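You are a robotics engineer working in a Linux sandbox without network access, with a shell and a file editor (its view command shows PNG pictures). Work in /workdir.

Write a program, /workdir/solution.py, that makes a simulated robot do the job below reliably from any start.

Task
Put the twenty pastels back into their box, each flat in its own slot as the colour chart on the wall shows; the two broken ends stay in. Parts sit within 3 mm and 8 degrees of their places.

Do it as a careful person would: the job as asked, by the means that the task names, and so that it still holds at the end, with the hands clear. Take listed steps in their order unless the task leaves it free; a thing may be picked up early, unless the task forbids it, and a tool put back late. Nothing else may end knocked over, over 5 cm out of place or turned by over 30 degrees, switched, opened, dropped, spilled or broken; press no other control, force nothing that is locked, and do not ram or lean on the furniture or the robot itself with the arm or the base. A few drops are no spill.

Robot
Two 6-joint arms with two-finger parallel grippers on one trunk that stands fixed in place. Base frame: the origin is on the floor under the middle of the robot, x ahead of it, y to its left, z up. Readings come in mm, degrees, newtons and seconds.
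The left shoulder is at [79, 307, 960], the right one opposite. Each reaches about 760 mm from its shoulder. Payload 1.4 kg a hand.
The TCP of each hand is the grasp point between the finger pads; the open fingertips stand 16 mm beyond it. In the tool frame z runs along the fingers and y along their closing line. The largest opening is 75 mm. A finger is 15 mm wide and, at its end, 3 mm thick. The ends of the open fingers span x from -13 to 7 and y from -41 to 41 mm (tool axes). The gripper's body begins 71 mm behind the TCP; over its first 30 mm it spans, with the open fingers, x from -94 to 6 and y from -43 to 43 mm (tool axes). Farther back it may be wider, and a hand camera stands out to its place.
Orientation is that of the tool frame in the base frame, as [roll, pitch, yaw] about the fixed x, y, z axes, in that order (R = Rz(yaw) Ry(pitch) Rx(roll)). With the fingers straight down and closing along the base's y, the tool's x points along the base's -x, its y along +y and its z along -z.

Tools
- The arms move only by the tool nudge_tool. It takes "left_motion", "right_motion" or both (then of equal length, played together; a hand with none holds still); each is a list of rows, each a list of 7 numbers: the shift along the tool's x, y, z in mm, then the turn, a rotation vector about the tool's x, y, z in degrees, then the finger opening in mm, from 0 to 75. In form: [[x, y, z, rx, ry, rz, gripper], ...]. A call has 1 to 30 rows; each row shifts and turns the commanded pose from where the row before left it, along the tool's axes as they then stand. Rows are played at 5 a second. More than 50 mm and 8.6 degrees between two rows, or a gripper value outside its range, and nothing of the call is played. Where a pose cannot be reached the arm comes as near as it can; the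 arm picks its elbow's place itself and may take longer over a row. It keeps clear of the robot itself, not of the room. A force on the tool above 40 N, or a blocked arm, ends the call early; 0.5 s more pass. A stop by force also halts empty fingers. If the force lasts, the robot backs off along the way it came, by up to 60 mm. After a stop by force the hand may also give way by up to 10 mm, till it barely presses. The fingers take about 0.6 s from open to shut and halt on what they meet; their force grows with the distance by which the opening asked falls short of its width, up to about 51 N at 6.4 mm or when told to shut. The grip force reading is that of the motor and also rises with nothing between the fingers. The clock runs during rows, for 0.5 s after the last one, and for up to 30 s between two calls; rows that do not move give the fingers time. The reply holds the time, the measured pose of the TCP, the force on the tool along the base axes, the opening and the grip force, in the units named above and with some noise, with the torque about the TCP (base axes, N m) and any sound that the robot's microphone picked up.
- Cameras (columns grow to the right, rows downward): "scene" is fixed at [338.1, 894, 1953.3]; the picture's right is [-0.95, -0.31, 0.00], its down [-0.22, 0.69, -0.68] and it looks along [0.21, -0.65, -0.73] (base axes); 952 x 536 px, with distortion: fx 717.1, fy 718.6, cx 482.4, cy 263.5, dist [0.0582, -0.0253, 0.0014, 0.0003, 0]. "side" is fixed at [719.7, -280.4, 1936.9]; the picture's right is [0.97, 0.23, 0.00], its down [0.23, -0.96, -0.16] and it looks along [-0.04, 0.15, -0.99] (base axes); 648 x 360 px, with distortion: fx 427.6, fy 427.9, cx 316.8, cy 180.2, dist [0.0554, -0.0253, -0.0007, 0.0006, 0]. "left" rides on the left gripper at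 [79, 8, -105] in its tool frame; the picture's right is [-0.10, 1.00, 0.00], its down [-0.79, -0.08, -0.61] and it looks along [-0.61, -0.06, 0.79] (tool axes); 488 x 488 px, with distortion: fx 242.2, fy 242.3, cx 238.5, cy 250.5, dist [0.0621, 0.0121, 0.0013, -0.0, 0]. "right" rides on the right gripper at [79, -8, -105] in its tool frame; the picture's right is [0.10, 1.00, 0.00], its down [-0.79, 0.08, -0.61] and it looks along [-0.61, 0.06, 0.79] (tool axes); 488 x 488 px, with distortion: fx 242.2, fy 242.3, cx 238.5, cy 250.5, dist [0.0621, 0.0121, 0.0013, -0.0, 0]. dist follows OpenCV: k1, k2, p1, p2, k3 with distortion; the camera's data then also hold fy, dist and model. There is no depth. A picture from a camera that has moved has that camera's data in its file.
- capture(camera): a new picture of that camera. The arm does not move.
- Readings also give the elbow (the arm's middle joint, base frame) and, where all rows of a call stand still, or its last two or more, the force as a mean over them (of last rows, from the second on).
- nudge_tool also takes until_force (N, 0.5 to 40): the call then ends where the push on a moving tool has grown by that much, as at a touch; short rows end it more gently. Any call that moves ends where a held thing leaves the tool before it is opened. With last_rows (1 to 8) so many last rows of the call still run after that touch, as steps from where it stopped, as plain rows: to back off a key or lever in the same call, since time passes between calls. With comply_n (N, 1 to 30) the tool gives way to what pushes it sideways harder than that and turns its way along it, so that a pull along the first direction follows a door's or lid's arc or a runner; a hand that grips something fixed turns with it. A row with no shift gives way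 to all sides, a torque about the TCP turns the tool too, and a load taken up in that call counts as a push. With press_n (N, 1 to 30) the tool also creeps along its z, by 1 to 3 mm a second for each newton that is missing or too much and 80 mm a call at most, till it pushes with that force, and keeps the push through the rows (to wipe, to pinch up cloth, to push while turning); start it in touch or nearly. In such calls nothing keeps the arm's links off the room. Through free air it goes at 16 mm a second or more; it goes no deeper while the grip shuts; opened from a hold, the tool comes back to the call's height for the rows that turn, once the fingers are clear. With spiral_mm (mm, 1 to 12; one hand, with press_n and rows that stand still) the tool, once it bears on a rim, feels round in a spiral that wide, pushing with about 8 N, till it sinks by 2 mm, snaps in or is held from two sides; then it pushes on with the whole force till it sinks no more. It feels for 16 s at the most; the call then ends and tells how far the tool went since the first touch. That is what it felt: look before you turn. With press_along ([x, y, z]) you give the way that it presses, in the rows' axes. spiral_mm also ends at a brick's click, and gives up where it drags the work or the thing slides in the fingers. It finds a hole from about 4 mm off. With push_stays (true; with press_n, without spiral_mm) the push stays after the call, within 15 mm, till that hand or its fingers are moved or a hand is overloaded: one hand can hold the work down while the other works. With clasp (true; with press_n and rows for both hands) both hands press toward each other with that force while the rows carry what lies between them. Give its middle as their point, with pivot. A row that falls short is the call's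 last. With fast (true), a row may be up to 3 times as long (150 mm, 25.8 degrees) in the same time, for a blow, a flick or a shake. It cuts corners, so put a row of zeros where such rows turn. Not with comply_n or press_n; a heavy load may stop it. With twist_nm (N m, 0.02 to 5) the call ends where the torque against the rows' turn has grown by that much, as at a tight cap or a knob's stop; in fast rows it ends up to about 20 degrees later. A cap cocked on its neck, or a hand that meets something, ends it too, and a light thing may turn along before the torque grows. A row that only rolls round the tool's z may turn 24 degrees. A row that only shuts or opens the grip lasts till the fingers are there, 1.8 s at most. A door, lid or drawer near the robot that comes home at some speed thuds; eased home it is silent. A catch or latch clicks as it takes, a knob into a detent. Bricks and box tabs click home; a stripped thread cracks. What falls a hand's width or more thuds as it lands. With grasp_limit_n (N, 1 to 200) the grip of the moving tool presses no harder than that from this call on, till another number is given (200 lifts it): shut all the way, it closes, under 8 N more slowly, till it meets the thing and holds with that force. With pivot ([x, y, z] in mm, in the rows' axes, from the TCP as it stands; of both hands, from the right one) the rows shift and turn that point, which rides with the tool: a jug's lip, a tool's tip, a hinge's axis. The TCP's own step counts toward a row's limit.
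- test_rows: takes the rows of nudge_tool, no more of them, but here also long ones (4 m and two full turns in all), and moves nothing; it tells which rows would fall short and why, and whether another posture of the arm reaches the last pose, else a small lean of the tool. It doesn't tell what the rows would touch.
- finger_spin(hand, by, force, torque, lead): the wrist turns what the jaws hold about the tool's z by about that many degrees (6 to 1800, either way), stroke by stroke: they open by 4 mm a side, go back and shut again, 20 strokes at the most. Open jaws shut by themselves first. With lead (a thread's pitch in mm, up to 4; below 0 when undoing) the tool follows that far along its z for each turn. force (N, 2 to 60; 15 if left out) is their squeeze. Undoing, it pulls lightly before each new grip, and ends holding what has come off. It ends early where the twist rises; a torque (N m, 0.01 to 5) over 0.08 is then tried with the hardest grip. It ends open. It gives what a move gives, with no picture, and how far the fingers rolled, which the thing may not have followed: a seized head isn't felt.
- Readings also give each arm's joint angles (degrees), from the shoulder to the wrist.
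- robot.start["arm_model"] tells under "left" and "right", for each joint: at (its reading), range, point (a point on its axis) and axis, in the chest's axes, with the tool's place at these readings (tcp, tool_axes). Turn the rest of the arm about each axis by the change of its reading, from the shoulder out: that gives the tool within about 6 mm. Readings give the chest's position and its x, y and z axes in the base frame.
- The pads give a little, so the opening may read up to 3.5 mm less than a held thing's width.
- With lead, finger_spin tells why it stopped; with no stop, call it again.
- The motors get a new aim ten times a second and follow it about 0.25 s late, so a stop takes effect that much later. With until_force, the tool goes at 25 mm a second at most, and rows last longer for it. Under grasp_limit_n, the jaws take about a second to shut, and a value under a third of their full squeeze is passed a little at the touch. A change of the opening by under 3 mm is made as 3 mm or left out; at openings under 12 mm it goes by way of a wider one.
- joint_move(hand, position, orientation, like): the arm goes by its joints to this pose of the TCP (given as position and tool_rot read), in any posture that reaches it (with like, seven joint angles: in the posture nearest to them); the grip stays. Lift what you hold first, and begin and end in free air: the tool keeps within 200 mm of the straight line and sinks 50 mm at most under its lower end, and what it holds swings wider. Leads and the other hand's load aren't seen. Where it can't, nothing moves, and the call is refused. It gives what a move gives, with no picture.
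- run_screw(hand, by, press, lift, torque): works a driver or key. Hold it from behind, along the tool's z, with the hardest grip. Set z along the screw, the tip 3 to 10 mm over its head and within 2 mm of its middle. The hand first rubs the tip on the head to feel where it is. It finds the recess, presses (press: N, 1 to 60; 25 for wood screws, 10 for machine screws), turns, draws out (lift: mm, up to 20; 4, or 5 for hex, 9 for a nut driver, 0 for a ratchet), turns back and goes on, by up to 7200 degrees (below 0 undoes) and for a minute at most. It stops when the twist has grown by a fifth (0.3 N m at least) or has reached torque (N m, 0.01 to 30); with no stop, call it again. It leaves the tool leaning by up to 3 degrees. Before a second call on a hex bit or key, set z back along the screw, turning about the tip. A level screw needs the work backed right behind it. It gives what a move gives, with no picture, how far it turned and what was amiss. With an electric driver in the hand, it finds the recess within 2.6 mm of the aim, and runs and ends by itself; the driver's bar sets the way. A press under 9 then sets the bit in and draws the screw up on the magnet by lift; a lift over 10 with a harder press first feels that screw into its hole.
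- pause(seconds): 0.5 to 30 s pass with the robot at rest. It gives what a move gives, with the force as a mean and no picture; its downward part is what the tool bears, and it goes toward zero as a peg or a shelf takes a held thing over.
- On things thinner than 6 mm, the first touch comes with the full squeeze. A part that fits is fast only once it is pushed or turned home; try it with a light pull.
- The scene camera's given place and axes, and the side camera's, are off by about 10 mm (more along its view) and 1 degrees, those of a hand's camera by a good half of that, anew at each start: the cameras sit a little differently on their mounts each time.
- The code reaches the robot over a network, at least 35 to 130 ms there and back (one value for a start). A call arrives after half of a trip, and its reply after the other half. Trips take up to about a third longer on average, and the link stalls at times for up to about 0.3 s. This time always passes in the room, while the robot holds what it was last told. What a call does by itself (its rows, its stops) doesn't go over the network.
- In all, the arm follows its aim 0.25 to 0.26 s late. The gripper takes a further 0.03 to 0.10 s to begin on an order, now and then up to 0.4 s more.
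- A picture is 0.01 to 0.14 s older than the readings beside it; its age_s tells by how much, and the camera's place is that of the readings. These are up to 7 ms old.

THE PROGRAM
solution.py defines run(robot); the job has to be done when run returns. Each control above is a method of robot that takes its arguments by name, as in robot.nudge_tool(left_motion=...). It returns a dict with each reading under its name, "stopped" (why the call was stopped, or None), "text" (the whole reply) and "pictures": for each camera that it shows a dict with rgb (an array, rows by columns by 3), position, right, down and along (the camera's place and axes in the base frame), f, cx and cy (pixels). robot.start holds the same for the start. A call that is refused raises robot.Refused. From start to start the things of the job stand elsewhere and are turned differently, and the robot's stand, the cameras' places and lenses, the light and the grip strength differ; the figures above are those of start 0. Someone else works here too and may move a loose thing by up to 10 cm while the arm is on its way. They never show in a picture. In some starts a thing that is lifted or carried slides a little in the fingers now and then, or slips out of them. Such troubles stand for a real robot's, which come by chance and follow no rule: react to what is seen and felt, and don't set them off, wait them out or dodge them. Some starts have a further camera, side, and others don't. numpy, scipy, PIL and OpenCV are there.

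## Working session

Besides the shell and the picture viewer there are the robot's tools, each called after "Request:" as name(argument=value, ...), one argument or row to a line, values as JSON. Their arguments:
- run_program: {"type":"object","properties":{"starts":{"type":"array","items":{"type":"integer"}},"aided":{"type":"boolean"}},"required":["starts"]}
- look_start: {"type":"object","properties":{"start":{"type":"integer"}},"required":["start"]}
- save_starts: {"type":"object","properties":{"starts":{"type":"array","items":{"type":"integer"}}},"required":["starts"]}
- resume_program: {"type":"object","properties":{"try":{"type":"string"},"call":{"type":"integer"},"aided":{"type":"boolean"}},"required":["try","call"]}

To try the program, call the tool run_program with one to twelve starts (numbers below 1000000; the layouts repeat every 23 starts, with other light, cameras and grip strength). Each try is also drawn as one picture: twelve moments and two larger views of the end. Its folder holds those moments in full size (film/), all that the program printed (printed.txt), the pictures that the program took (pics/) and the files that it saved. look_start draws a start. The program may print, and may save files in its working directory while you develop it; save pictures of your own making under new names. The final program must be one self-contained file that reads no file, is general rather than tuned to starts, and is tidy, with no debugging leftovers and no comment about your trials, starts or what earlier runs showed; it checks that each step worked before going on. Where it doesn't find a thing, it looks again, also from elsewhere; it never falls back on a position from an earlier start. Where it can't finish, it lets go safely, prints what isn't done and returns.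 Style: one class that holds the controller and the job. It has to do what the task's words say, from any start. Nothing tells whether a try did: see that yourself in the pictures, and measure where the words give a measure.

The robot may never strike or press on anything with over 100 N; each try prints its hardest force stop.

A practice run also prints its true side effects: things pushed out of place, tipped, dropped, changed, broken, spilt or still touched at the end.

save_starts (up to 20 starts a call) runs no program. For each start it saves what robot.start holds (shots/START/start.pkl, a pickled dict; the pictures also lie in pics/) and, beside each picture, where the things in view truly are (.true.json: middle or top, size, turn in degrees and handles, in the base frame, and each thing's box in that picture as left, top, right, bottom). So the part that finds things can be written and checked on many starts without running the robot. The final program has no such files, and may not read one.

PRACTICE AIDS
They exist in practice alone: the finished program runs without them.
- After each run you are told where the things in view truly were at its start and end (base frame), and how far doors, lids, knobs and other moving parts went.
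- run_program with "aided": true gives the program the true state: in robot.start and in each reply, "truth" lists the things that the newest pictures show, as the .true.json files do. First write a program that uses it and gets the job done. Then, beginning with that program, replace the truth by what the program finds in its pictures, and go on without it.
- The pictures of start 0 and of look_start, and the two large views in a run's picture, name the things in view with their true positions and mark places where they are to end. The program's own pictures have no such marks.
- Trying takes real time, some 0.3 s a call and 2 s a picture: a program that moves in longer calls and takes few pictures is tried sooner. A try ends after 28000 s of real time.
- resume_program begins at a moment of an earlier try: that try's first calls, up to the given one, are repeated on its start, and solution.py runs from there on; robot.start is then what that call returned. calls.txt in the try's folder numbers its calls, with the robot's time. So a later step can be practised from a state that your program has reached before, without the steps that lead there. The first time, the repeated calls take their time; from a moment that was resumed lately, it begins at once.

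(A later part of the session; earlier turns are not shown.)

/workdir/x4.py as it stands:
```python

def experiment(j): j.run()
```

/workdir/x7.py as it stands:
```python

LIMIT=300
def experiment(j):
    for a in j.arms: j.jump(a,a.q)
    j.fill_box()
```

```bash
cd /workdir && wc -l p*.py consts.py harness.py x4.py x7.py mk.py dev.py && cat consts.py p0_head.py
```

```text
   95 p0_head.py
  107 p1_arm.py
  163 p2_calib.py
  154 p3_pastel.py
   94 p4_box.py
  153 p5_move.py
  160 p6_plan.py
  218 p7_act.py
  121 p8_job.py
   63 consts.py
   39 harness.py
    2 x4.py
    5 x7.py
    7 mk.py
   61 dev.py
 1442 total
GAMMA = 2.2

# The hand. Its frame here is that of the TCP moved to the ends of the fingers.
TIP = 16.0
TIP_SPAN = 78.0                 # between the middles of the open fingertips
TIP_CORNER = (6.3, 0, -2.7)     # the place between the fingertips' corners that the hand's camera sees
FINGER = np.array([[(7, 0, 0), (-6, 0, 0), (7, 3, 0), (-6, 3, 0), (9, 0, -30), (8, 7, -30), (-27, 0, -30), (-27, 7, -30)],
                   [(9, 0, -30), (8, 7, -30), (-27, 0, -30), (-27, 7, -30), (11, 0, -85), (6, 27, -66), (6, 27, -85),
                    (-55, 0, -66)]], float)

# The arm's errors: its foot's pose, joint offsets, sag, backlash and the camera's pose on the hand.
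ERROR_SPREAD = np.r_[8, 8, 6, 1, 1, 1.5, 2, 2, 3, 3, 3, 0.5, 0.5, 0.4, [0.06] * 6, [0.4] * 3, [0.6] * 3]
ERROR_MEAN = np.r_[0, 0, 0, 0, -0.5, 0, [0] * 5, 0.5, 0, 0.5, 0.2, 0.06, 0, 0.05, 0.07, 0.07, [0] * 6]
VIEW_SPREAD = np.array([1.2, 1.2, 0.3, 0.25, 0.25, 0.6])

STRAIGHT_ELBOW = 28.0           # the elbow is kept bent beyond this reading
LAG = np.array([0.38, 1.2, 0.95, 0.95, 0.68, 0.62])     # degrees by which friction stops each joint short of its aim
STIFFNESS = np.array([1400, 1400, 1400, 175, 175, 175])     # N mm a degree
CARRY = 60.0                    # height of the fingertips on the way across the table
WOOD = np.array([0.39, 0.56])

# Poses for looking over the table, for the right arm: bearing, distance, height, yaw from the bearing, lean, roll.
SURVEY = [(-16, 400, 124, 100, -10, 0), (-16, 490, 124, 100, 0, 0), (32, 490, 124, 100, -10, 0),
          (32, 400, 124, 100, -10, 0), (24, 450, 124, 50, 0, 0), (22, 568, 106, 0, 30, 0),
          (32, 450, 124, -100, -10, 0), (28, 460, 44, -70, 0, 12), (0, 400, 124, -100, -10, 0),
          (8, 400, 124, -50, -10, 0), (-8, 400, 124, -50, -10, 0), (14, 440, 44, 10, 0, 0)]
REST = (-30, 300, 175, 0, 0, 0)

# The box: x runs to its far end, y to its left.
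BOX = np.array([101.9, 63.8])   # half of its length and of its width
RIM, FOAM, FLOOR, SLOT_WIDTH = 22.0, 15.7, 6.0, 10.8

SIDE = 10.0
HUE_SCALE = np.diag([1 / 0.11, 1 / 0.2])
# The chart, column by column from the back: name, tones against the wood, length, and the slot's x, y and length.
CHART = [
    ('yellow', (-0.39, 0.32, 0.32), 54, 88.2, 30.5, 55.3),
    ('light green', (-1.48, -0.20, 0.05), 52, 68.6, 29.9, 54.8),
    ('teal', (-2.70, -0.60, -0.33), 50, 49.3, 29.9, 53.5),
    ('dark green', (-1.65, -0.61, -0.53), 53, 30.5, 28.9, 56.3),
    ('sky blue', (-2.29, -1.03, -0.25), 52, 10.8, 29.0, 55.0),
    ('royal blue', (-1.46, -1.43, -0.38), 51, -8.9, 28.6, 54.6),
    ('navy blue', (-0.84, -1.04, -0.52), 51, -28.8, 28.6, 55.2),
    ('umber', (-0.37, -0.54, -0.41), 51, -48.3, 29.1, 54.5),
    ('dark grey', (-0.52, -0.69, -0.59), 51, -67.6, 28.3, 54.9),
    ('black', (-0.51, -0.69, -0.74), 41, -87.0, 27.7, 54.8),
    ('white', (-0.49, -0.60, 0.70), 34, 87.5, -21.8, 35.4),
    ('ochre', (-0.28, -0.14, 0.40), 34, 68.2, -23.6, 37.8),
    ('peach', (-0.29, -0.41, 0.60), 53, 48.9, -32.2, 54.5),
    ('light orange', (-0.06, 0.65, 0.13), 52, 29.4, -33.2, 53.7),
    ('dark orange', (0.24, 0.13, 0.09), 52, 9.4, -33.1, 53.8),
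    ('red', (0.74, -0.53, -0.02), 52, -10.4, -33.0, 54.5),
    ('magenta', (0.49, -1.32, 0.19), 51, -29.9, -33.6, 52.5),
    ('violet', (-0.21, -1.45, -0.01), 51, -49.0, -33.9, 52.2),
    ('sienna', (0.12, -0.29, -0.11), 49, -69.1, -33.8, 51.8),
    ('dark brown', (-0.08, -0.50, -0.34), 49, -88.9, -33.6, 52.1),
]

BITE = 4.3                      # how far a held pastel stands out below the fingertips
SQUEEZE = 2.4                   # the fingers are asked to shut this much beyond a pastel's width; much more crushes it
LEANS = (0, 8, -8, 15, -15, 22, 28)
DROP = 9.0                      # a pastel enters its slot with its outer end this much lower,
BACK = 4.5                      # and this far from the slot's end
"""Put twenty pastels back into their box, each into the slot that the colour chart gives it."""
from itertools import product
from types import SimpleNamespace as Record

import cv2
import numpy as np
from scipy.ndimage import distance_transform_edt, gaussian_filter1d, map_coordinates, maximum_filter1d
from scipy.optimize import linear_sum_assignment
from scipy.spatial.transform import Rotation

HANDS = ('left', 'right')
JOINTS = [0, 1, 3, 4, 5, 6]     # the readings that belong to real joints
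TABLE = 760.0                   # the calibration makes this the height of the table top
DOWN = np.diag([-1.0, 1.0, -1.0])


def turn(vector):
    return cv2.Rodrigues(np.asarray(vector, float))[0]


def turn_of(matrix):
    return Rotation.from_matrix(matrix).as_rotvec()


def frame(rotation=np.eye(3), position=(0, 0, 0)):
    result = np.eye(4)
    result[:3, :3], result[:3, 3] = rotation, position
    return result


def twist(values):
    """Frame from a shift in mm and a rotation vector in degrees."""
    return frame(turn(np.radians(values[3:])), values[:3])


def flat(x, y, yaw, z=TABLE):
    return twist([x, y, z, 0, 0, yaw])


def raised(pose, rise):
    return frame(position=(0, 0, rise)) @ pose


def height_of(pose):
    return pose[2, 3] - TABLE


def yaw_of(pose):
    return np.degrees(np.arctan2(pose[1, 0], pose[0, 0]))


def apply(pose, points):
    return np.asarray(points, float) @ pose[:3, :3].T + pose[:3, 3]


def apart(a, b):
    return np.hypot(*(a[:2, 3] - b[:2, 3]))


def inverse(pose):
    return frame(pose[:3, :3].T, -pose[:3, :3].T @ pose[:3, 3])


def tool_pose(position, yaw, lean=0.0, roll=0.0):
    """Fingers down; at yaw 0 the camera is on the robot's side and a lean points the fingers away from it."""
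    return frame(Rotation.from_euler('ZYX', [yaw, -lean, roll], degrees=True).as_matrix() @ DOWN, position)


def fit(residuals, x, scale, rounds, steps=1e-3):
    """Gauss-Newton; residuals(x) gives the data's misfit, weighted against outliers, and the priors' misfit."""
    x = np.array(x, float)
    for width in np.broadcast_to(scale, rounds):
        data, prior = residuals(x)
        now = np.r_[data, prior]
        slope = np.array([(np.concatenate(residuals(x + step)) - now) / steps for step in steps * np.eye(len(x))])
        weight = np.r_[1 / (1 + (data / width) ** 2), np.ones(len(prior))]
        x -= np.linalg.solve((slope * weight) @ slope.T, (slope * weight) @ now)
    return x


class Mishap(Exception):
    """A step didn't work out."""


class PastelJob:
    def __init__(self, robot):
        self.robot = robot
        self.arms = [self.make_arm(hand) for hand in HANDS]
        self.pastels = [Record(index=k, name=name, colour=np.array(colour), length=length, worn=name == 'black',
                               size=min(slot_length - 1.4, length + 5), slot=np.array([x, y]), slot_length=slot_length,
                               pose=None, last=None, misses=[], home=False, tries=0)
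                        for k, (name, colour, length, x, y, slot_length) in enumerate(CHART)]
        self.home = self.box = self.work = self.grid = self.room = None
        self.busy, self.box_lost = self.arms[0], False
```

Request:
resume_program(
  try="015_start114",
  call=155,
  aided=true,
)

```text
start 114: the program ran to its end; ended at 776 s after 300 calls; force stops 0; side effects: pastel box was pushed out of place; picture: runs/017_start114/film.png
truly, at the start (base frame, mm): black pastel middle [379.0, 201.0, 765.0], turned -102.0 degrees; dark grey pastel middle [484.0, 81.0, 765.0], turned -103.0 degrees; umber pastel middle [367.0, 370.0, 765.0], turned -119.0 degrees; navy blue pastel middle [539.0, 206.0, 765.0], turned -88.0 degrees; royal blue pastel middle [536.0, -217.0, 765.0], turned -106.0 degrees; sky blue pastel middle [531.0, 60.0, 765.0], turned 59.0 degrees; dark green pastel middle [429.0, 314.0, 765.0], turned 23.0 degrees; teal pastel middle [457.0, -151.0, 765.0], turned 179.0 degrees; light green pastel middle [380.0, -204.0, 765.0], turned 35.0 degrees; yellow pastel middle [357.0, 279.0, 765.0], turned 42.0 degrees; dark brown pastel middle [380.0, -89.0, 765.0], turned -74.0 degrees; sienna pastel middle [548.0, -288.0, 765.0], turned -48.0 degrees; violet pastel middle [536.0, -3.0, 765.0], turned 130.0 degrees; magenta pastel middle [456.0, 359.0, 765.0], turned -2.0 degrees; red pastel middle [416.0, -1.0, 765.0], turned 18.0 degrees; dark orange pastel middle [466.0, 159.0, 765.0], turned 88.0 degrees
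truly, at the end (base frame, mm): black pastel middle [379.0, 201.0, 765.0], turned -102.0 degrees; dark grey pastel middle [339.0, 71.0, 771.0], turned 93.0 degrees; umber pastel middle [358.0, 73.0, 777.0], turned 93.0 degrees; navy blue pastel middle [539.0, 206.0, 765.0], turned -88.0 degrees; royal blue pastel middle [536.0, -217.0, 765.0], turned -106.0 degrees; sky blue pastel middle [417.0, 76.0, 771.0], turned -87.0 degrees; dark green pastel middle [429.0, 314.0, 765.0], turned 23.0 degrees; teal pastel middle [457.0, -151.0, 765.0], turned 179.0 degrees; light green pastel middle [380.0, -204.0, 765.0], turned 35.0 degrees; yellow pastel middle [357.0, 279.0, 765.0], turned 42.0 degrees; dark brown pastel middle [380.0, -89.0, 765.0], turned -74.0 degrees; sienna pastel middle [548.0, -288.0, 765.0], turned -48.0 degrees; violet pastel middle [448.0, -210.0, 765.0], turned 31.0 degrees; magenta pastel middle [456.0, 359.0, 765.0], turned -2.0 degrees; red pastel middle [441.0, 228.0, 765.0], turned -118.0 degrees; dark orange pastel middle [466.0, 159.0, 765.0], turned 88.0 degrees
.99 780.70] [464.00 -260.00]
[332 582s] settle [1.26 1.52 1.17] [0.34 1.25 0.80 0.87 0.61 0.64]
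[334 586s] settle [0.53 -0.47 -3.57] [0.34 1.25 0.80 0.87 0.61 0.64]
[336 590s] settle [3.52 0.18 0.09] [0.34 1.25 0.80 0.87 0.61 0.64]
[337 593s] grip 13.20 0.00
[339 596s] MISHAP the fingers have missed the umber pastel
[433 732s] MISHAP the umber pastel is nowhere to be seen
call limit
......................................................................................................................................................
......................................................................................................................................................
......................................................................................................................................................
......................................................................................................................................................
......................................................................................................................................................
......................................................................................................................................................
......................................................................................................................................................
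......................................................................................................................................................
......................................................................................................................................................
......................................................................................................................................................
......................................................................................................................................................
......................................................................................................................................................
......................................................................................................................................................
......................................................................................................................................................
```

```bash
cd /workdir && cat p5_move.py p6_plan.py
```

```text
    # ------------------------------------------------------------------ moving

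    def note(self, arm, reply):
        """Take over what a move's reply says about this arm."""
        arm.q = self.read_joints(arm, reply)
        arm.slack = np.where(np.abs(arm.q - arm.aim) > 0.15, np.tanh((arm.q - arm.aim) / 0.3), arm.slack)
        arm.width, arm.grip = reply[arm.hand + '_gripper_width'], reply[arm.hand + '_gripper_force']
        arm.tip = self.tip_pose(arm, arm.q, arm.slack)

    def jump(self, arm, q):
        """Go by the joints; afterwards the robot's aim is known for certain."""
        arm.aim, pose = q, self.chain(arm, q)[0]
        self.note(arm, self.robot.joint_move(hand=arm.hand, position=pose[:3, 3].tolist(), like=np.insert(q, 2, 0).tolist(),
                                             orientation=Rotation.from_matrix(pose[:3, :3]).as_euler('xyz', True).tolist()))

    def play(self, arm, aims, opening=None, **options):
        """Send joint aims as rows. If the robot breaks off, the hand is raised and Mishap tells of it."""
        rows, openings = [], np.broadcast_to(arm.opening if opening is None else opening, len(aims)).astype(float).tolist()
        for aim, arm.opening in zip(np.clip(aims, arm.limits[:, 0] + 0.7, arm.limits[:, 1] - 0.7), openings):
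            step = inverse(self.chain(arm, arm.aim)[0]) @ self.chain(arm, aim)[0]
            shift, spin = step[:3, 3], turn_of(step[:3, :3])
            count = int(max(np.linalg.norm(shift) / 48, np.degrees(np.linalg.norm(spin)) / 8.4)) + 1
            rows += [[*(shift @ turn(spin * k / count) / count).tolist(), *np.degrees(spin / count).tolist(), arm.opening]
                     for k in range(count)]
            arm.aim = aim
        for first in range(0, len(rows), 30):
            reply = self.robot.nudge_tool(**{arm.hand + '_motion': rows[first:first + 30]}, **options)
            self.note(arm, reply)
            trouble = reply['stopped'] or next((name for name in reply if 'out of reach' in name), None)
            if trouble:
                arm.lost = arm.tip[:3, 3]
                self.jump(arm, self.nearest_joints(arm, raised(arm.tip, max(CARRY - height_of(arm.tip), 0))))
                raise Mishap(f'the {arm.hand} arm was stopped: {trouble}')

    def way(self, arm, start, goal, pace=5.0):
        """Aims from one set of joint angles to another, with the fingertips' height changing evenly."""
        count = int((np.abs(goal - start) / (0.8, 1, 1, 1.2, 1.2, 1.6)).max() / pace) + 1
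        low, high = (self.tip_pose(arm, q)[2, 3] for q in (start, goal))
        aims = []
        for part in np.arange(1, count) / count:
            tip = self.tip_pose(arm, start + part * (goal - start))
            aims.append(self.nearest_joints(arm, raised(tip, low + part * (high - low) - tip[2, 3])))
        return aims + [goal]

    def route(self, arm, goal):
        """Aims that take the hand up to the carrying height, across, and down to these joint angles."""
        stops = [arm.aim]
        for q in (arm.aim, goal):
            tip = self.tip_pose(arm, q)
            if height_of(tip) < CARRY - 5:
                stops.append(self.nearest_joints(arm, raised(tip, CARRY - height_of(tip))))
        stops.append(goal)
        return [aim for a, b in zip(stops, stops[1:]) for aim in self.way(arm, a, b)]

    def travel(self, arm, tip, opening=None):
        q = self.nearest_joints(arm, tip)
        aims = self.route(arm, q)
        self.play(arm, aims[:-1] + [q + arm.lag * np.sign(q - ([arm.aim] + aims)[-2])], opening)
        self.jump(arm, arm.aim)

    def settle(self, arm, tip, free=True):
        """Go the last bit to a pose: each joint takes a run-up and is aimed beyond its goal by what friction keeps back."""
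        change = self.nearest_joints(arm, tip) - arm.q
        short = np.abs(change) < 1
        way = np.sign(np.where(short, 0.05 - self.jacobian(*self.chain(arm, arm.q))[2], change))
        q = self.nearest_joints(arm, tip, -0.8 * way)
        start = np.where(short, q - way, arm.q)
        back = [start - way * arm.lag * short] * 2
        self.play(arm, back + list(np.linspace(start, q, 6) + way * arm.lag) + [q + way * arm.lag])
        if free:
            arm.lag = np.clip(arm.lag + 0.3 * np.clip((q - arm.q) * way, -0.7, 0.7), 0.5 * LAG, 1.7 * LAG)

    def push(self, arm, tips, opening=None, **options):
        """Lead the hand through these poses against whatever resists, with the joints' friction made up for."""
        aims, last = [], arm.q
        for tip in tips:
            q = self.nearest_joints(arm, tip, arm.slack)
            aims.append(q + arm.lag * np.clip((q - last) / 0.2, -1, 1))
        self.play(arm, aims, opening, **options)

    def rise(self, arm, height, opening=None):
        q = self.nearest_joints(arm, raised(arm.tip, height - height_of(arm.tip)))
        lag = arm.lag * np.clip((q - arm.q) / 0.5, -1, 1)
        self.play(arm, [aim + lag for aim in self.way(arm, arm.q, q, 1.5) + [q]], opening)

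    def press(self, arm, force):
        """Press straight down on what the hand touches."""
        end, points, axes = self.chain(arm, arm.q)
        down = -self.jacobian(end @ frame(position=(0, 0, TIP)), points, axes)[2]
        goal = arm.q + arm.lag * np.sign(down) * (0, 1, 1, 0, 0, 0) + np.degrees(force * down) / STIFFNESS
        self.play(arm, [*np.linspace(arm.aim, goal, 5)[1:], goal])

    def fingers(self, arm, *openings):
        """Move the fingers through these openings, with the arm resting where it is."""
        self.play(arm, [arm.q] * (len(openings) + 2), [*openings, openings[-1], openings[-1]])

    @staticmethod
    def around(arm, bearing, distance, height, yaw, lean, roll):
        """A pose given from the arm's foot, mirrored for the left arm."""
        angle = np.radians(-arm.side * bearing)
        place = arm.point[0, :2] + distance * np.array([np.cos(angle), np.sin(angle)])
        return tool_pose((*place, TABLE + height), -arm.side * (bearing + yaw), lean, -arm.side * roll)

    def look(self, arm):
        picture = self.robot.capture(camera=arm.hand)['pictures'][arm.hand]
        q = self.refine_joints(arm, arm.q, self.picture_pose(picture) @ inverse(arm.mount))
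        arm.q, arm.tip = q, self.tip_pose(arm, q, arm.slack)
        return Record(arm=arm, q=q, slack=arm.slack, rgb=np.asarray(picture['rgb']), tones=None, tip=arm.tip,
                      pose=self.camera_pose(arm, q, arm.slack), clear=self.clear_mask(arm, arm.width))

    def use(self, arm):
        """Get the other arm out of this one's way."""
        self.busy = arm
        for other in self.arms:
            if other is not arm and apart(other.tip, self.around(other, *REST)) > 40:
                self.travel(other, self.around(other, *REST))

    def sweep(self, arm):
        self.use(arm)
        views = []
        for pose in SURVEY:
            self.travel(arm, self.around(arm, *pose), 75)
            views.append(self.look(arm))
        return views

    def survey(self):
        """Look over the table with both hands, and calibrate the arms and their cameras from the pictures."""
        views = []
        for arm in self.arms:
            self.jump(arm, self.nearest_joints(arm, self.around(arm, *REST)))
        for arm in self.arms:
            own = self.sweep(arm)
            self.find_fingers(arm, own)
            for view in own:
                view.pose, view.clear = self.camera_pose(arm, view.q, view.slack), self.clear_mask(arm, 75)
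            arm.wood = np.median([self.wood_tone(view)[:2] for view in own], 0)
            views += own
        views = self.calibrate(views)
        for arm in self.arms:
            arm.tip = self.tip_pose(arm, arm.q, arm.slack)
        return views

    def watch(self, place, yaw=0):
        """A picture of this place of the table from the nearer arm, with the hand turned by that angle."""
        arm = min(self.arms, key=lambda arm: np.hypot(*(place[:2] - arm.point[0, :2])))
        x, y = place[:2] - arm.point[0, :2]
        bearing, distance = -arm.side * np.degrees(np.arctan2(y, x)), np.hypot(x, y)
        poses = [self.around(arm, bearing, max(distance - short, 300), 105, yaw, lean, 0)
                 for short in range(0, 600, 25) for lean in ((0, 10, 20, 30) if yaw == 0 else (0,))]
        self.use(arm)
        self.travel(arm, next((pose for pose in poses if self.ease(arm, pose) > 1), poses[-1]), 75)
        return self.look(arm)

    # ------------------------------------------------------------------ planning

    def map_table(self, views):
        """Note for each place how far it is from the table's edge and from the things that are not of the job."""
        tones, seen, self.grid = self.table_map(views, TABLE)
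        free = seen & (np.abs(tones[..., :2]) < (0.25, 0.38)).all(2)
        free |= self.box_distance(self.box, self.grid) < 12
        for pastel in self.pastels:
            if pastel.pose is not None:
                free |= self.pastel_distance(pastel, self.grid) < 10
        free = cv2.morphologyEx(np.uint8(free), cv2.MORPH_CLOSE, np.ones((4, 4)))
        self.room = 4 * (distance_transform_edt(free) - distance_transform_edt(1 - free))

    def table_room(self, points):
        return map_coordinates(self.room, ((points[..., :2] - self.grid[0, 0, :2]) / 4).T, order=1).T

    @staticmethod
    def box_distance(box, points):
        return (np.abs(apply(inverse(box), points)[..., :2]) - BOX).max(-1)

    @staticmethod
    def pastel_distance(pastel, points):
        local = apply(inverse(pastel.pose), points)
        return np.hypot(np.maximum(np.abs(local[..., 0]) - pastel.length / 2 + 3, 0), local[..., 1]) - SIDE / 2

    def loose_room(self, points, pastel, boxes):
        """How far points are from the other pastels on the table and from the box at these poses."""
        return np.min([self.box_distance(box, points) for box in boxes]
                      + [self.pastel_distance(other, points) for other in self.pastels
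                         if other is not pastel and other.pose is not None and not other.home], 0)

    @staticmethod
    def grasp_pose(pose, grasp):
        height = max(pose[2, 3] - SIDE / 2 + BITE, (TABLE + FOAM + 2) * (height_of(pose) > SIDE))
        height += 6 * abs(np.sin(np.radians(grasp.lean)))
        return tool_pose((*pose[:2, 3], height), yaw_of(pose) + grasp.turn, grasp.lean, grasp.roll)

    def grasp_ease(self, pose, grasp):
        tip = self.grasp_pose(pose, grasp)
        ease = self.ease(grasp.arm, raised(tip, 25))
        return ease if ease < 0 else min(ease, self.ease(grasp.arm, tip))

    def grasp_opening(self, pastel, grasp):
        """The opening that leaves the fingers most room around the pastel, and that room."""
        tip = self.grasp_pose(pastel.pose, grasp)
        width = pastel.length + 3 if grasp.turn % 180 else SIDE
        if height_of(pastel.pose) > SIDE:
            return width + 16, -5.0 * bool(grasp.turn % 180)
        options = []
        for play in (10, 8, 6, 4):
            points = apply(tip, [(x, side * (width / 2 + play + 4), 0) for x in (-12, 0, 10) for side in (-1, 1)])
            options.append((min(play, self.loose_room(points, pastel, [self.box]).min()), min(width + 2 * play, 75)))
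        return max(options)[::-1]

    @staticmethod
    def make_entry(pastel, yaw):
        """The pose in the box in which a pastel's outer end, tilted down, is about to enter its slot."""
        outward = np.sign(pastel.slot[1])
        back = (pastel.slot_length - pastel.size) / 2 if pastel.worn else BACK
        point = np.r_[pastel.slot + (0, outward * (pastel.slot_length / 2 - back)), FOAM]
        return Record(point=point, pose=frame(turn((-outward * DROP / pastel.size, 0, 0)), point)
                      @ flat(0, -outward * pastel.size / 2, yaw, SIDE / 2))

    def find_entry(self, box, pastel, arm, lean):
        """How this arm can best bring the pastel into its slot, holding it with that lean; None if it can't."""
        centre = flat(0, 0, 0, TABLE + SIDE / 2)
        hold = inverse(self.grasp_pose(centre, Record(turn=0, lean=lean, roll=0))) @ centre
        entries = [self.make_entry(pastel, yaw) for yaw in (90, -90)]
        for entry in entries:
            entry.merit = min(8, *(self.ease(arm, raised(box @ entry.pose @ inverse(hold), rise)) for rise in (16, -10)))
        return max((entry for entry in entries if entry.merit > 0), key=lambda entry: entry.merit, default=None)

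    def find_shove(self, pastel, gap):
        """An arm and its pose, with shut fingers just above the foam, this far beyond the inner end of the slot."""
        y = pastel.slot[1] - np.sign(pastel.slot[1]) * (pastel.slot_length / 2 + gap)
        options = []
        for arm, lean in product(self.arms, range(0, 42, 6)):
            tip = self.box @ tool_pose((pastel.slot[0], y, FOAM + 3 + 6 * np.sin(np.radians(lean))), 0, lean)
            ease = min(self.ease(arm, raised(tip, rise)) for rise in (22, -8))
            options.append((100 * min(ease, 0) + min(ease, 5) - 0.3 * lean + 12 * (arm is self.busy), arm, tip))
        return max(options, key=lambda option: option[0])[1:]

    def placers(self, box, pastel):
        """For each arm that reaches the pastel's slot, the grasp with the least lean that does."""
        leans = [next((lean for lean in LEANS if self.find_entry(box, pastel, arm, lean)), None) for arm in self.arms]
        return [Record(arm=arm, turn=0, lean=lean, roll=0) for arm, lean in zip(self.arms, leans) if lean is not None]

    def plan_work(self):
        """Choose where the box has to be drawn for the arms to reach all of its slots."""
        outline = np.array([(x * BOX[0], y * BOX[1], 0) for x in np.linspace(-1, 1, 9) for y in (-1, 1)])
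        options = []
        for slant in (0, -0.09, 0.09, -0.18, 0.18):
            poses = []
            for distance in range(0, 400, 8):
                pose = self.home @ flat(-distance, slant * distance, 0, 0)
                room = self.table_room(apply(pose, outline if slant else outline[:2] * (1, 0.6, 1)))
                if distance > 30 and room.min() < 1:
                    break
                poses.append((distance, pose))
            for distance, pose in poses[::-4][:3]:
                self.work = pose
                lean = max(min((abs(grasp.lean) for grasp in self.placers(pose, self.pastels[k])), default=90) for k in (0, 10))
                options.append((lean + 50 * abs(slant) + 0.02 * distance, pose))
        self.work = min(options, key=lambda option: option[0])[1]

    def lane(self):
        """Poses of the box on its way to where it is filled."""
        return [frame(self.work[:3, :3], place) for place in np.linspace(self.box[:3, 3], self.work[:3, 3], 12)]

    def plan_placing(self, pastel):
        """A grasp by which the pastel can go straight into its slot, or None."""
        options = []
        for lean in LEANS if height_of(pastel.pose) < SIDE else ():
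            for arm, turn in product(self.arms, (0, 180)):
                grasp = Record(arm=arm, turn=turn, lean=lean, roll=0)
                ease = self.grasp_ease(pastel.pose, grasp)
                entry = ease > 0 and self.grasp_opening(pastel, grasp)[1] > 1 and self.find_entry(self.box, pastel, arm, lean)
                if entry:
                    options.append((min(ease, 6) + entry.merit - 0.4 * abs(lean) + (arm is self.busy), grasp))
        return max(options, key=lambda option: option[0], default=(0, None))[1]

    def find_spot(self, pastel, grasp, placer):
        """A free pose on the table where the one grasp can lay the pastel and the other take it, or None."""
        places = self.grid[::4, ::4].reshape(-1, 3)
        far = np.max([np.hypot(*(places - arm.point[0])[:, :2].T) for arm in (grasp.arm, placer.arm)], 0)
        usable = (self.table_room(places) > 25) & (far < 620)
        places, far, boxes, spots = places[usable], far[usable], self.lane(), []
        for yaw in range(0, 180, 30):
            points = places[:, None] + apply(flat(0, 0, yaw, 0), [(x, 0, 0) for x in (-25, -12, 0, 12, 25)])
            room = np.minimum(self.loose_room(points, pastel, boxes), self.table_room(points) - 10).min(1)
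            cost = np.abs(far - 400) + 0.2 * np.hypot(*(places - self.work[:3, 3])[:, :2].T) - 12 * np.minimum(room, 32)
            spots += [(cost[k], flat(*places[k, :2], yaw, TABLE + SIDE / 2)) for k in np.nonzero(room > 22)[0]]
        level = Record(arm=grasp.arm, turn=grasp.turn, lean=grasp.lean, roll=0)
        for _, spot in sorted(spots, key=lambda option: option[0])[:300]:
            poses = (spot, spot @ flat(0, 0, 180, 0))
            if any(self.grasp_ease(pose, placer) > 3 for pose in poses):
                for pose in poses:
                    if self.grasp_ease(pose, level) > 2:
                        return pose
        return None

    def plan_ferrying(self, pastel):
        """A grasp, and a free spot where it can lay the pastel, if possible for an arm that reaches its slot."""
        grasps = []
        for arm, turn, lean, roll in product(self.arms, (0, 180, 90, 270), (0, 14, 26, 38, -14, -26), (0, 10, -10)):
            grasp = Record(arm=arm, turn=turn, lean=lean, roll=roll)
            ease = self.grasp_ease(pastel.pose, grasp)
            if ease > 0:
                room = self.grasp_opening(pastel, grasp)[1]
                grasps.append((abs(lean) + 1.5 * abs(roll) + 20 * bool(turn % 180) - 2 * min(ease, 6) - 8 * min(room, 5), grasp))
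        placers = self.placers(self.lane()[-1], pastel)
        options = [(cost + 0.7 * abs(placer.lean) + 6 * (placer.arm is not grasp.arm), grasp, placer)
                   for cost, grasp in sorted(grasps, key=lambda option: option[0])[:5] for placer in placers]
        options += [(cost + 100, grasp, Record(arm=grasp.arm, turn=0, lean=0, roll=0)) for cost, grasp in grasps]
        for _, grasp, placer in sorted(options, key=lambda option: option[0])[:14]:
            spot = self.find_spot(pastel, grasp, placer)
            if spot is not None:
                return grasp, spot
        raise Mishap(f'there is no way to fetch the {pastel.name} pastel')
```

```bash
cd /workdir && cat p7_act.py p8_job.py harness.py x7.py x4.py mk.py
```

```text
    # ------------------------------------------------------------------ handling the pastels

    def pick(self, pastel, grasp):
        arm, expected = grasp.arm, pastel.pose
        on_table = height_of(expected) < SIDE
        self.use(arm)
        opening = self.grasp_opening(pastel, grasp)[0]
        self.travel(arm, raised(self.grasp_pose(expected, grasp), 30), opening)
        seen = self.find_near(self.look(arm), pastel)
        pastel.last = expected[:3, 3]
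        if on_table or seen is not None:
            pastel.pose = seen
        if pastel.pose is None or apart(pastel.pose, expected) > 12 or pastel.pose[:2, 0] @ expected[:2, 0] < 0.97:
            raise Mishap(f'the {pastel.name} pastel is not where it was')
        goal = self.grasp_pose(pastel.pose, grasp)
        for attempt in range(6):
            self.settle(arm, goal, on_table)
            miss = arm.tip[:3, 3] - goal[:3, 3]
            self.say('settle', miss, arm.lag)
            if abs(miss[2]) < 1.1 + 0.2 * attempt and np.hypot(*miss[:2]) < 3.5 + 0.5 * attempt:
                break
            self.rise(arm, height_of(goal) + 24)
        else:
            pastel.pose = None
            raise Mishap(f'the fingers do not get down beside the {pastel.name} pastel')
        width = pastel.size - 1 if grasp.turn % 180 else SIDE
        self.fingers(arm, *(width - SQUEEZE + np.array([9.3, 6.2, 3.1, 0, 0])))
        origin, pastel.pose = pastel.pose, None
        self.say('grip', arm.width, arm.grip)
        if not self.fits_grip(pastel, grasp):
            self.fingers(arm, opening)
            self.rise(arm, CARRY)
            pastel.misses.append(origin)
            raise Mishap(f'the fingers have missed the {pastel.name} pastel')
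        level = inverse(self.grasp_pose(origin, Record(turn=grasp.turn, lean=grasp.lean, roll=0))) @ origin
        middle = apply(inverse(arm.tip), origin[:3, 3]) * (1, 0, 1)
        arm.held = Record(pastel=pastel, grasp=grasp, origin=origin, pose=frame(level[:3, :3], middle))
        self.rise(arm, height_of(goal) + 36)
        self.check_hold(arm)

    @staticmethod
    def fits_grip(pastel, grasp):
        return grasp.arm.grip > 3 and 0.7 < grasp.arm.width - grasp.arm.opening < (7 if grasp.turn % 180 else 3.5)

    def check_hold(self, arm):
        if not self.fits_grip(arm.held.pastel, arm.held.grasp):
            arm.lost = arm.tip[:3, 3]
            raise Mishap(f'the {arm.held.pastel.name} pastel is not properly in the fingers')

    def lay(self, arm, pose):
        pastel, tip = arm.held.pastel, pose @ inverse(arm.held.pose)
        self.travel(arm, raised(tip, 25))
        self.settle(arm, raised(tip, -1), False)
        laid = arm.tip @ arm.held.pose
        self.say('lay', height_of(laid) - 5)
        self.fingers(arm, min(arm.width + 16, 75))
        arm.held, pastel.pose = None, flat(*laid[:2, 3], yaw_of(laid), TABLE + SIDE / 2)
        self.rise(arm, 40)

    def ferry(self, pastel):
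        """Move a pastel to a spot that is out of the box's way, and from where it can be put in."""
        grasp, spot = self.plan_ferrying(pastel)
        self.say('FERRY', pastel.name, grasp.arm.hand, grasp.turn, grasp.lean, grasp.roll, pastel.pose[:3, 3], spot[:2, 3])
        self.pick(pastel, grasp)
        grasp.arm.held.origin = spot
        self.lay(grasp.arm, spot)

    def enter(self, arm):
        """Get the outer end of the held pastel into its slot, and let go of it there."""
        pastel, grasp = arm.held.pastel, arm.held.grasp
        hold = arm.held.pose @ flat(0, 0, grasp.turn, 0)
        entry = self.find_entry(self.box, pastel, arm, grasp.lean)
        self.say('INSERT', pastel.name, arm.hand, grasp.lean, entry.merit)
        self.travel(arm, raised(self.box @ entry.pose @ inverse(hold), 36))
        self.settle(arm, raised(self.box @ entry.pose @ inverse(hold), 16))
        for attempt in range(10):
            self.check_hold(arm)
            self.track_box(self.look(arm))
            self.settle(arm, raised(self.box @ entry.pose @ inverse(hold), -4), False)
            off = apply(inverse(self.box) @ arm.tip @ hold @ inverse(entry.pose), entry.point) - entry.point
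            self.rep(arm, entry, 'dip')
            if abs(off[0]) < 2.6 and abs(off[1]) < (1.8 if pastel.worn else 3.2):
                for force in (3, 6):
                    self.press(arm, force)
                    self.rep(arm, entry, f'press{force}')
                    middle = apply(inverse(self.box) @ arm.tip, hold[:3, 3])
                    if middle[2] < FOAM:
                        break
                if middle[2] < FOAM + 0.5:
                    break
            self.rise(arm, FOAM + 24)
        else:
            raise Mishap(f'the {pastel.name} pastel does not go into its slot')
        self.fingers(arm, 15)
        arm.held, pastel.last = None, apply(self.box, (*pastel.slot, 0))
        self.rise(arm, FOAM + 30)

    def shove(self, pastel, beyond):
        """Push the pastel's raised end along until it drops, by opening the fingers behind it; then feel its height."""
        arm, tip = self.find_shove(pastel, 14)
        self.use(arm)
        self.travel(arm, raised(tip, 42), 0)
        self.settle(arm, raised(tip, 22))
        self.track_box(self.look(arm))
        arm, tip = self.find_shove(pastel, 14)
        self.settle(arm, tip, False)
        place = apply(inverse(self.box), arm.tip[:3, 3])
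        gap = (pastel.slot[1] - place[1]) * np.sign(pastel.slot[1]) - pastel.slot_length / 2
        self.say('   shove from', place[0] - pastel.slot[0], gap, place[2] - FOAM)
        reach = 2 * (gap + beyond - 3)
        self.fingers(arm, *np.linspace(reach - 16, reach, 5).clip(0), reach, reach - 10)
        self.rise(arm, FOAM + 20)
        arm.opening = reach + 10
        self.settle(arm, raised(tip, -10), False)
        height = apply(arm.tip, np.vstack([FINGER[0, :4] * (1, side, 1) for side in (-1, 1)]))[:, 2].min() - TABLE
        self.rise(arm, FOAM + 30)
        return height

    def insert(self, arm):
        """Put the held pastel into its slot."""
        pastel = arm.held.pastel
        self.enter(arm)
        for beyond in (-2,) if pastel.worn else (2.5, 4, 6):
            height = self.shove(pastel, beyond)
            self.say('PAT', pastel.name, height, beyond)
            if height < FOAM + 1:
                pastel.home = True
                return
        pastel.pose = self.box @ flat(*pastel.slot, 90, FOAM + SIDE / 2)
        raise Mishap(f'the {pastel.name} pastel does not lie flat in its slot')

    def search(self, pastel):
        """Look for a pastel around where it last was, on the box, and then all over the table."""
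        views = []
        places = [self.box[:3, 3]] if pastel.last is None else [pastel.last, self.box[:3, 3]]
        for yaw, place in product((0, 70, -70), places):
            views.append(self.watch(place, yaw))
            self.identify(views)
            if pastel.pose is not None:
                return
        found = [seen for view in views for seen in self.sightings(view, [pastel], FOAM)
                 if self.unlike(pastel, seen.colour, seen.length) < 4 and all(apart(seen.pose, miss) > 10 for miss in pastel.misses)]
        if found:
            pastel.pose = min(found, key=lambda seen: self.unlike(pastel, seen.colour, seen.length) + 10 * seen.misfit).pose
            return
        for arm in self.arms:
            self.identify(self.sweep(arm))
            if pastel.pose is not None:
                return
        raise Mishap(f'the {pastel.name} pastel is nowhere to be seen')

    # ------------------------------------------------------------------ handling the box

    def track_box(self, view):
        """Bring the box's pose up to date from a close picture."""
        box = self.fit_box([view], self.box, 6)
        box = self.fit_box([view], self.box, 14) if box is None else box
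        if box is None:
            self.box_lost = True
            raise Mishap('the box is not where it was')
        self.say('box', apply(inverse(self.box), box[:3, 3])[:2], yaw_of(box) - yaw_of(self.box), self.dbg.agree.mean(), 'drift', apply(inverse(self.work), box[:3, 3])[:2], yaw_of(box) - yaw_of(self.work))
        self.box = box

    def find_box(self):
        views = []
        for yaw in (0, 60, -60):
            views.append(self.watch(self.box[:3, 3], yaw))
            box = self.fit_box(views, self.box)
            box = self.fit_box(views, self.spot_box(views)) if box is None else box
            if box is not None:
                self.box, self.box_lost = box, False
                return
        raise Mishap('the box is nowhere to be seen')

    def stroke(self, start, goal, along, height, least_lean):
        """The arm, and its poses from first to last, for leading the box by both fingertips at this place of it."""
        def tip(box, lean):
            return box @ tool_pose((along, 0, height + 6 * np.sin(np.radians(lean))), 0, lean)

        options = []
        for arm in self.arms:
            leans = [next((lean for lean in range(least_lean, 47, 2) if self.ease(arm, tip(box, lean)) > 0), None)
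                     for box in (start, goal)]
            if None not in leans:
                options.append((sum(leans) - 0.01 * arm.side * start[1, 3], arm, leans))
        if not options:
            raise Mishap('the box is out of reach')
        _, arm, leans = min(options, key=lambda option: option[0])
        change = inverse(start) @ goal
        return arm, [tip(start @ frame(turn(part * turn_of(change[:3, :3])), part * change[:3, 3]), np.interp(part, (0, 1), leans))
                     for part in np.linspace(0, 1, int(apart(start, goal) / 11) + 2)]

    def pull_box(self):
        """Draw the box near, with a fingertip in each slot of its front row."""
        arm, tips = self.stroke(self.box, self.work @ flat(-8, 0, 0, 0), self.pastels[9].slot[0] + 5, FOAM - 5, 30)
        self.use(arm)
        self.travel(arm, raised(tips[0], 30), 64)
        self.settle(arm, raised(tips[0], -5), False)
        self.push(arm, [raised(tip, -7) for tip in tips + tips[-1:]])
        self.say('pulled', arm.hand, arm.tip[:3, 3] - tips[-1][:3, 3])
        self.fingers(arm, 64)
        self.rise(arm, CARRY)
        self.box = self.work
        self.find_box()

    def push_box(self):
        """Slide the box back to where it stood, with both fingertips on its front wall."""
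        arm, tips = self.stroke(self.box @ flat(-12, 0, 0, 0), self.home, -BOX[0] - 5, 8, 14)
        self.use(arm)
        self.travel(arm, raised(tips[0], 30), 70)
        self.settle(arm, tips[0])
        self.push(arm, tips + tips[-1:])
        self.say('pushed', arm.hand, arm.tip[:3, 3] - tips[-1][:3, 3])
        self.push(arm, [tips[-1] @ frame(position=(0, 0, -back)) for back in (10, 25)])
        self.rise(arm, CARRY)
        self.box = self.home
        self.find_box()

    # ------------------------------------------------------------------ the job

    def attempt(self, step, *arguments):
        """Do a step; after a mishap, get the hands empty."""
        try:
            step(*arguments)
        except (Mishap, self.robot.Refused) as mishap:
            self.say('MISHAP', str(mishap))
            for arm in self.arms:
                self.empty(arm)

    def empty(self, arm):
        """Lay down what the hand still holds, or note where it was lost."""
        for _ in range(3):
            if arm.held is None:
                return
            if arm.grip < 3:
                arm.held.pastel.last = arm.lost
                break
            try:
                self.lay(arm, arm.held.origin)
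            except (Mishap, self.robot.Refused):
                continue
        arm.held = None
        self.fingers(arm, 40)

    def take_stock(self):
        views = self.survey()
        self.identify(views)
        rough = self.spot_box(views)
        self.box = self.fit_box(views, rough)
        if self.box is None:
            self.box = rough
            self.find_box()
        self.home = self.box
        self.map_table(views)
        self.plan_work()
        self.say('missing', [p.name for p in self.pastels if p.pose is None], self.home[:2, 3], self.work[:2, 3])

    def in_lane(self, pastel):
        return pastel.pose is None or min(self.box_distance(box, apply(pastel.pose, self.corners(pastel.size))).min()
                                          for box in self.lane()) < 14

    def clear(self, pastel):
        pastel.tries += 1
        if pastel.pose is None:
            self.search(pastel)
        if self.in_lane(pastel):
            self.ferry(pastel)

    def fetch_box(self):
        """Clear the way, and draw the box to where the hands reach all of its slots."""
        for _ in range(4):
            while blocking := [pastel for pastel in self.pastels if pastel.tries < 4 and self.in_lane(pastel)]:
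                self.attempt(self.clear, min(blocking, key=lambda pastel: (pastel.tries, self.crowding(pastel))))
            self.identify([self.watch((self.box[:3, 3] + self.work[:3, 3]) / 2)])
            self.find_box()
            if not any(pastel.tries < 4 and self.in_lane(pastel) for pastel in self.pastels):
                self.mark()
                self.attempt(self.pull_box)
            self.say('box off', apply(inverse(self.work), self.box[:3, 3]), yaw_of(self.box) - yaw_of(self.work))
            if apart(self.box, self.work) < 25:
                return

    def crowding(self, pastel):
        """How awkward it is to take this pastel next: for its neighbours, or for a change of hands."""
        if pastel.pose is None:
            return 0
        room = self.loose_room(apply(pastel.pose, [(0, -15, 0), (0, 15, 0)]), pastel, [self.box]).min()
        return max(8 - room, 0) - 0.004 * self.busy.side * pastel.pose[1, 3]

    def advance(self, loose):
        """Put the handiest of these pastels into its slot, or at least bring it nearer to that."""
        drift = apply(inverse(self.work), self.box[:3, 3])[1]
        loose.sort(key=lambda pastel: 5 * pastel.tries + self.crowding(pastel) + 0.15 * drift * np.sign(pastel.slot[1])
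                   - 99 * (pastel.pose is None or height_of(pastel.pose) > SIDE))
        pastel = loose[0]
        pastel.tries += 1
        if self.box_lost:
            self.find_box()
        if pastel.pose is None:
            self.search(pastel)
        grasp = self.plan_placing(pastel)
        if grasp is None:
            self.ferry(pastel)
        else:
            self.pick(pastel, grasp)
            self.insert(grasp.arm)

    def fill_box(self):
        for pastel in self.pastels:
            pastel.tries = 0
        while loose := [pastel for pastel in self.pastels if not pastel.home and pastel.tries < 7]:
            self.mark()
            self.attempt(self.advance, loose)

    def return_box(self):
        for _ in range(4):
            self.find_box()
            self.say('box from home', apply(inverse(self.home), self.box[:3, 3]), yaw_of(self.box) - yaw_of(self.home))
            if apart(self.box, self.home) < 25:
                return
            self.mark()
            self.attempt(self.push_box)

    def withdraw(self):
        for arm in self.arms:
            self.empty(arm)
            self.travel(arm, self.around(arm, *REST), 75)

    def run(self):
        for step in (self.take_stock, self.fetch_box, self.fill_box, self.return_box, self.withdraw):
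            if self.home is not None or step in (self.take_stock, self.withdraw):
                try:
                    step()
                except (Mishap, self.robot.Refused) as mishap:
                    print('Broke off a step:', mishap)
        left = [pastel.name for pastel in self.pastels if not pastel.home]
        print('Not in their slots: ' + ', '.join(left) if left else 'All twenty pastels are in their slots.')
        if self.home is not None and apart(self.box, self.home) > 40:
            print('The box is not back in its place.')

import pickle, time, traceback
np.set_printoptions(suppress=True, linewidth=220, formatter={'float': lambda x: f'{x:.2f}'})
LIMIT=800
class Limit(Exception): pass
class Spy:
    def __init__(s, robot): s.r=robot; s.start=robot.start; s.Refused=robot.Refused; s.log=[]; s.n=0; s.last=robot.start
    def __getattr__(s, name):
        def call(**k):
            if len(s.log)>=LIMIT: raise Limit()
            r=getattr(s.r,name)(**k); s.n+=1
            s.log.append((s.n,name,k,{a:b for a,b in r.items() if a not in('pictures','text') and (a!='truth' or name=='capture')}))
            if r.get('heard'): print(f'[{s.n} 0s] HEARD',r['heard'])
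            if 'time_s' in r and name!='capture': s.last=r
            return r
        return call
class Dev(PastelJob):
    views=[]; marks={}
    def look(s, arm):
        v=PastelJob.look(s,arm); v.n=s.robot.n; v.truth=s.robot.log[-1][3].get('truth'); v.box=getattr(s,'box',None); v.homes=[p.home for p in s.pastels]; v.held=arm.held and (arm.held.pastel.index,arm.held.pose.copy()); v.width=arm.width; s.views.append(v); return v
    def say(s,*a): print(f'[{s.robot.n} {s.robot.last.get("time_s",0):.0f}s]',*[f'{x:.2f}' if isinstance(x,float) else x for x in a])
    def rep(s,arm,entry,what):
        hold=arm.held.pose@flat(0,0,arm.held.grasp.turn,0); P=inverse(s.box)@arm.tip@hold; off=apply(P@inverse(entry.pose),entry.point)-entry.point
        s.say('  ',what,'off',off,'mid',P[2,3],'rot',np.degrees(turn_of(P[:3,:3]@entry.pose[:3,:3].T)),'w',arm.width,arm.grip)
    def state(s): return {k:v for k,v in s.__dict__.items() if k not in('robot','dbg')}
    def mark(s): s.marks[s.robot.n]=pickle.dumps(s.state())
    def dump(s):
        for v in s.views: v.tones=None
        pickle.dump(dict(views=s.views,log=s.robot.log,state=s.state(),marks=s.marks),open('dev.pkl','wb'))
def run(robot):
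    if RESUME: j=Dev.__new__(Dev); j.robot=Spy(robot)
    else: j=Dev(Spy(robot))
    try:
        if RESUME:
            import base64,zlib; j.robot.n=RESUME[0]; j.__dict__.update(pickle.loads(zlib.decompress(base64.b64decode(RESUME[1]))))
        experiment(j)
    except Limit: print('call limit')
    except Exception: traceback.print_exc(file=__import__('sys').stdout)
    finally: j.dump(); print('\n'.join(['.'*150]*14))

LIMIT=300
def experiment(j):
    for a in j.arms: j.jump(a,a.q)
    j.fill_box()

def experiment(j): j.run()
import sys,pickle,base64,zlib
from dev import source
s=source()+open('harness.py').read()+open(sys.argv[1]).read()
R=None
if len(sys.argv)>2:
    n=int(sys.argv[3]); R=(n,base64.b64encode(zlib.compress(pickle.load(open(sys.argv[2]+'/dev.pkl','rb'))['marks'][n])).decode())
s+=f'\nRESUME={R!r}\n'; compile(s,'s','exec'); open('solution.py','w').write(s)
```

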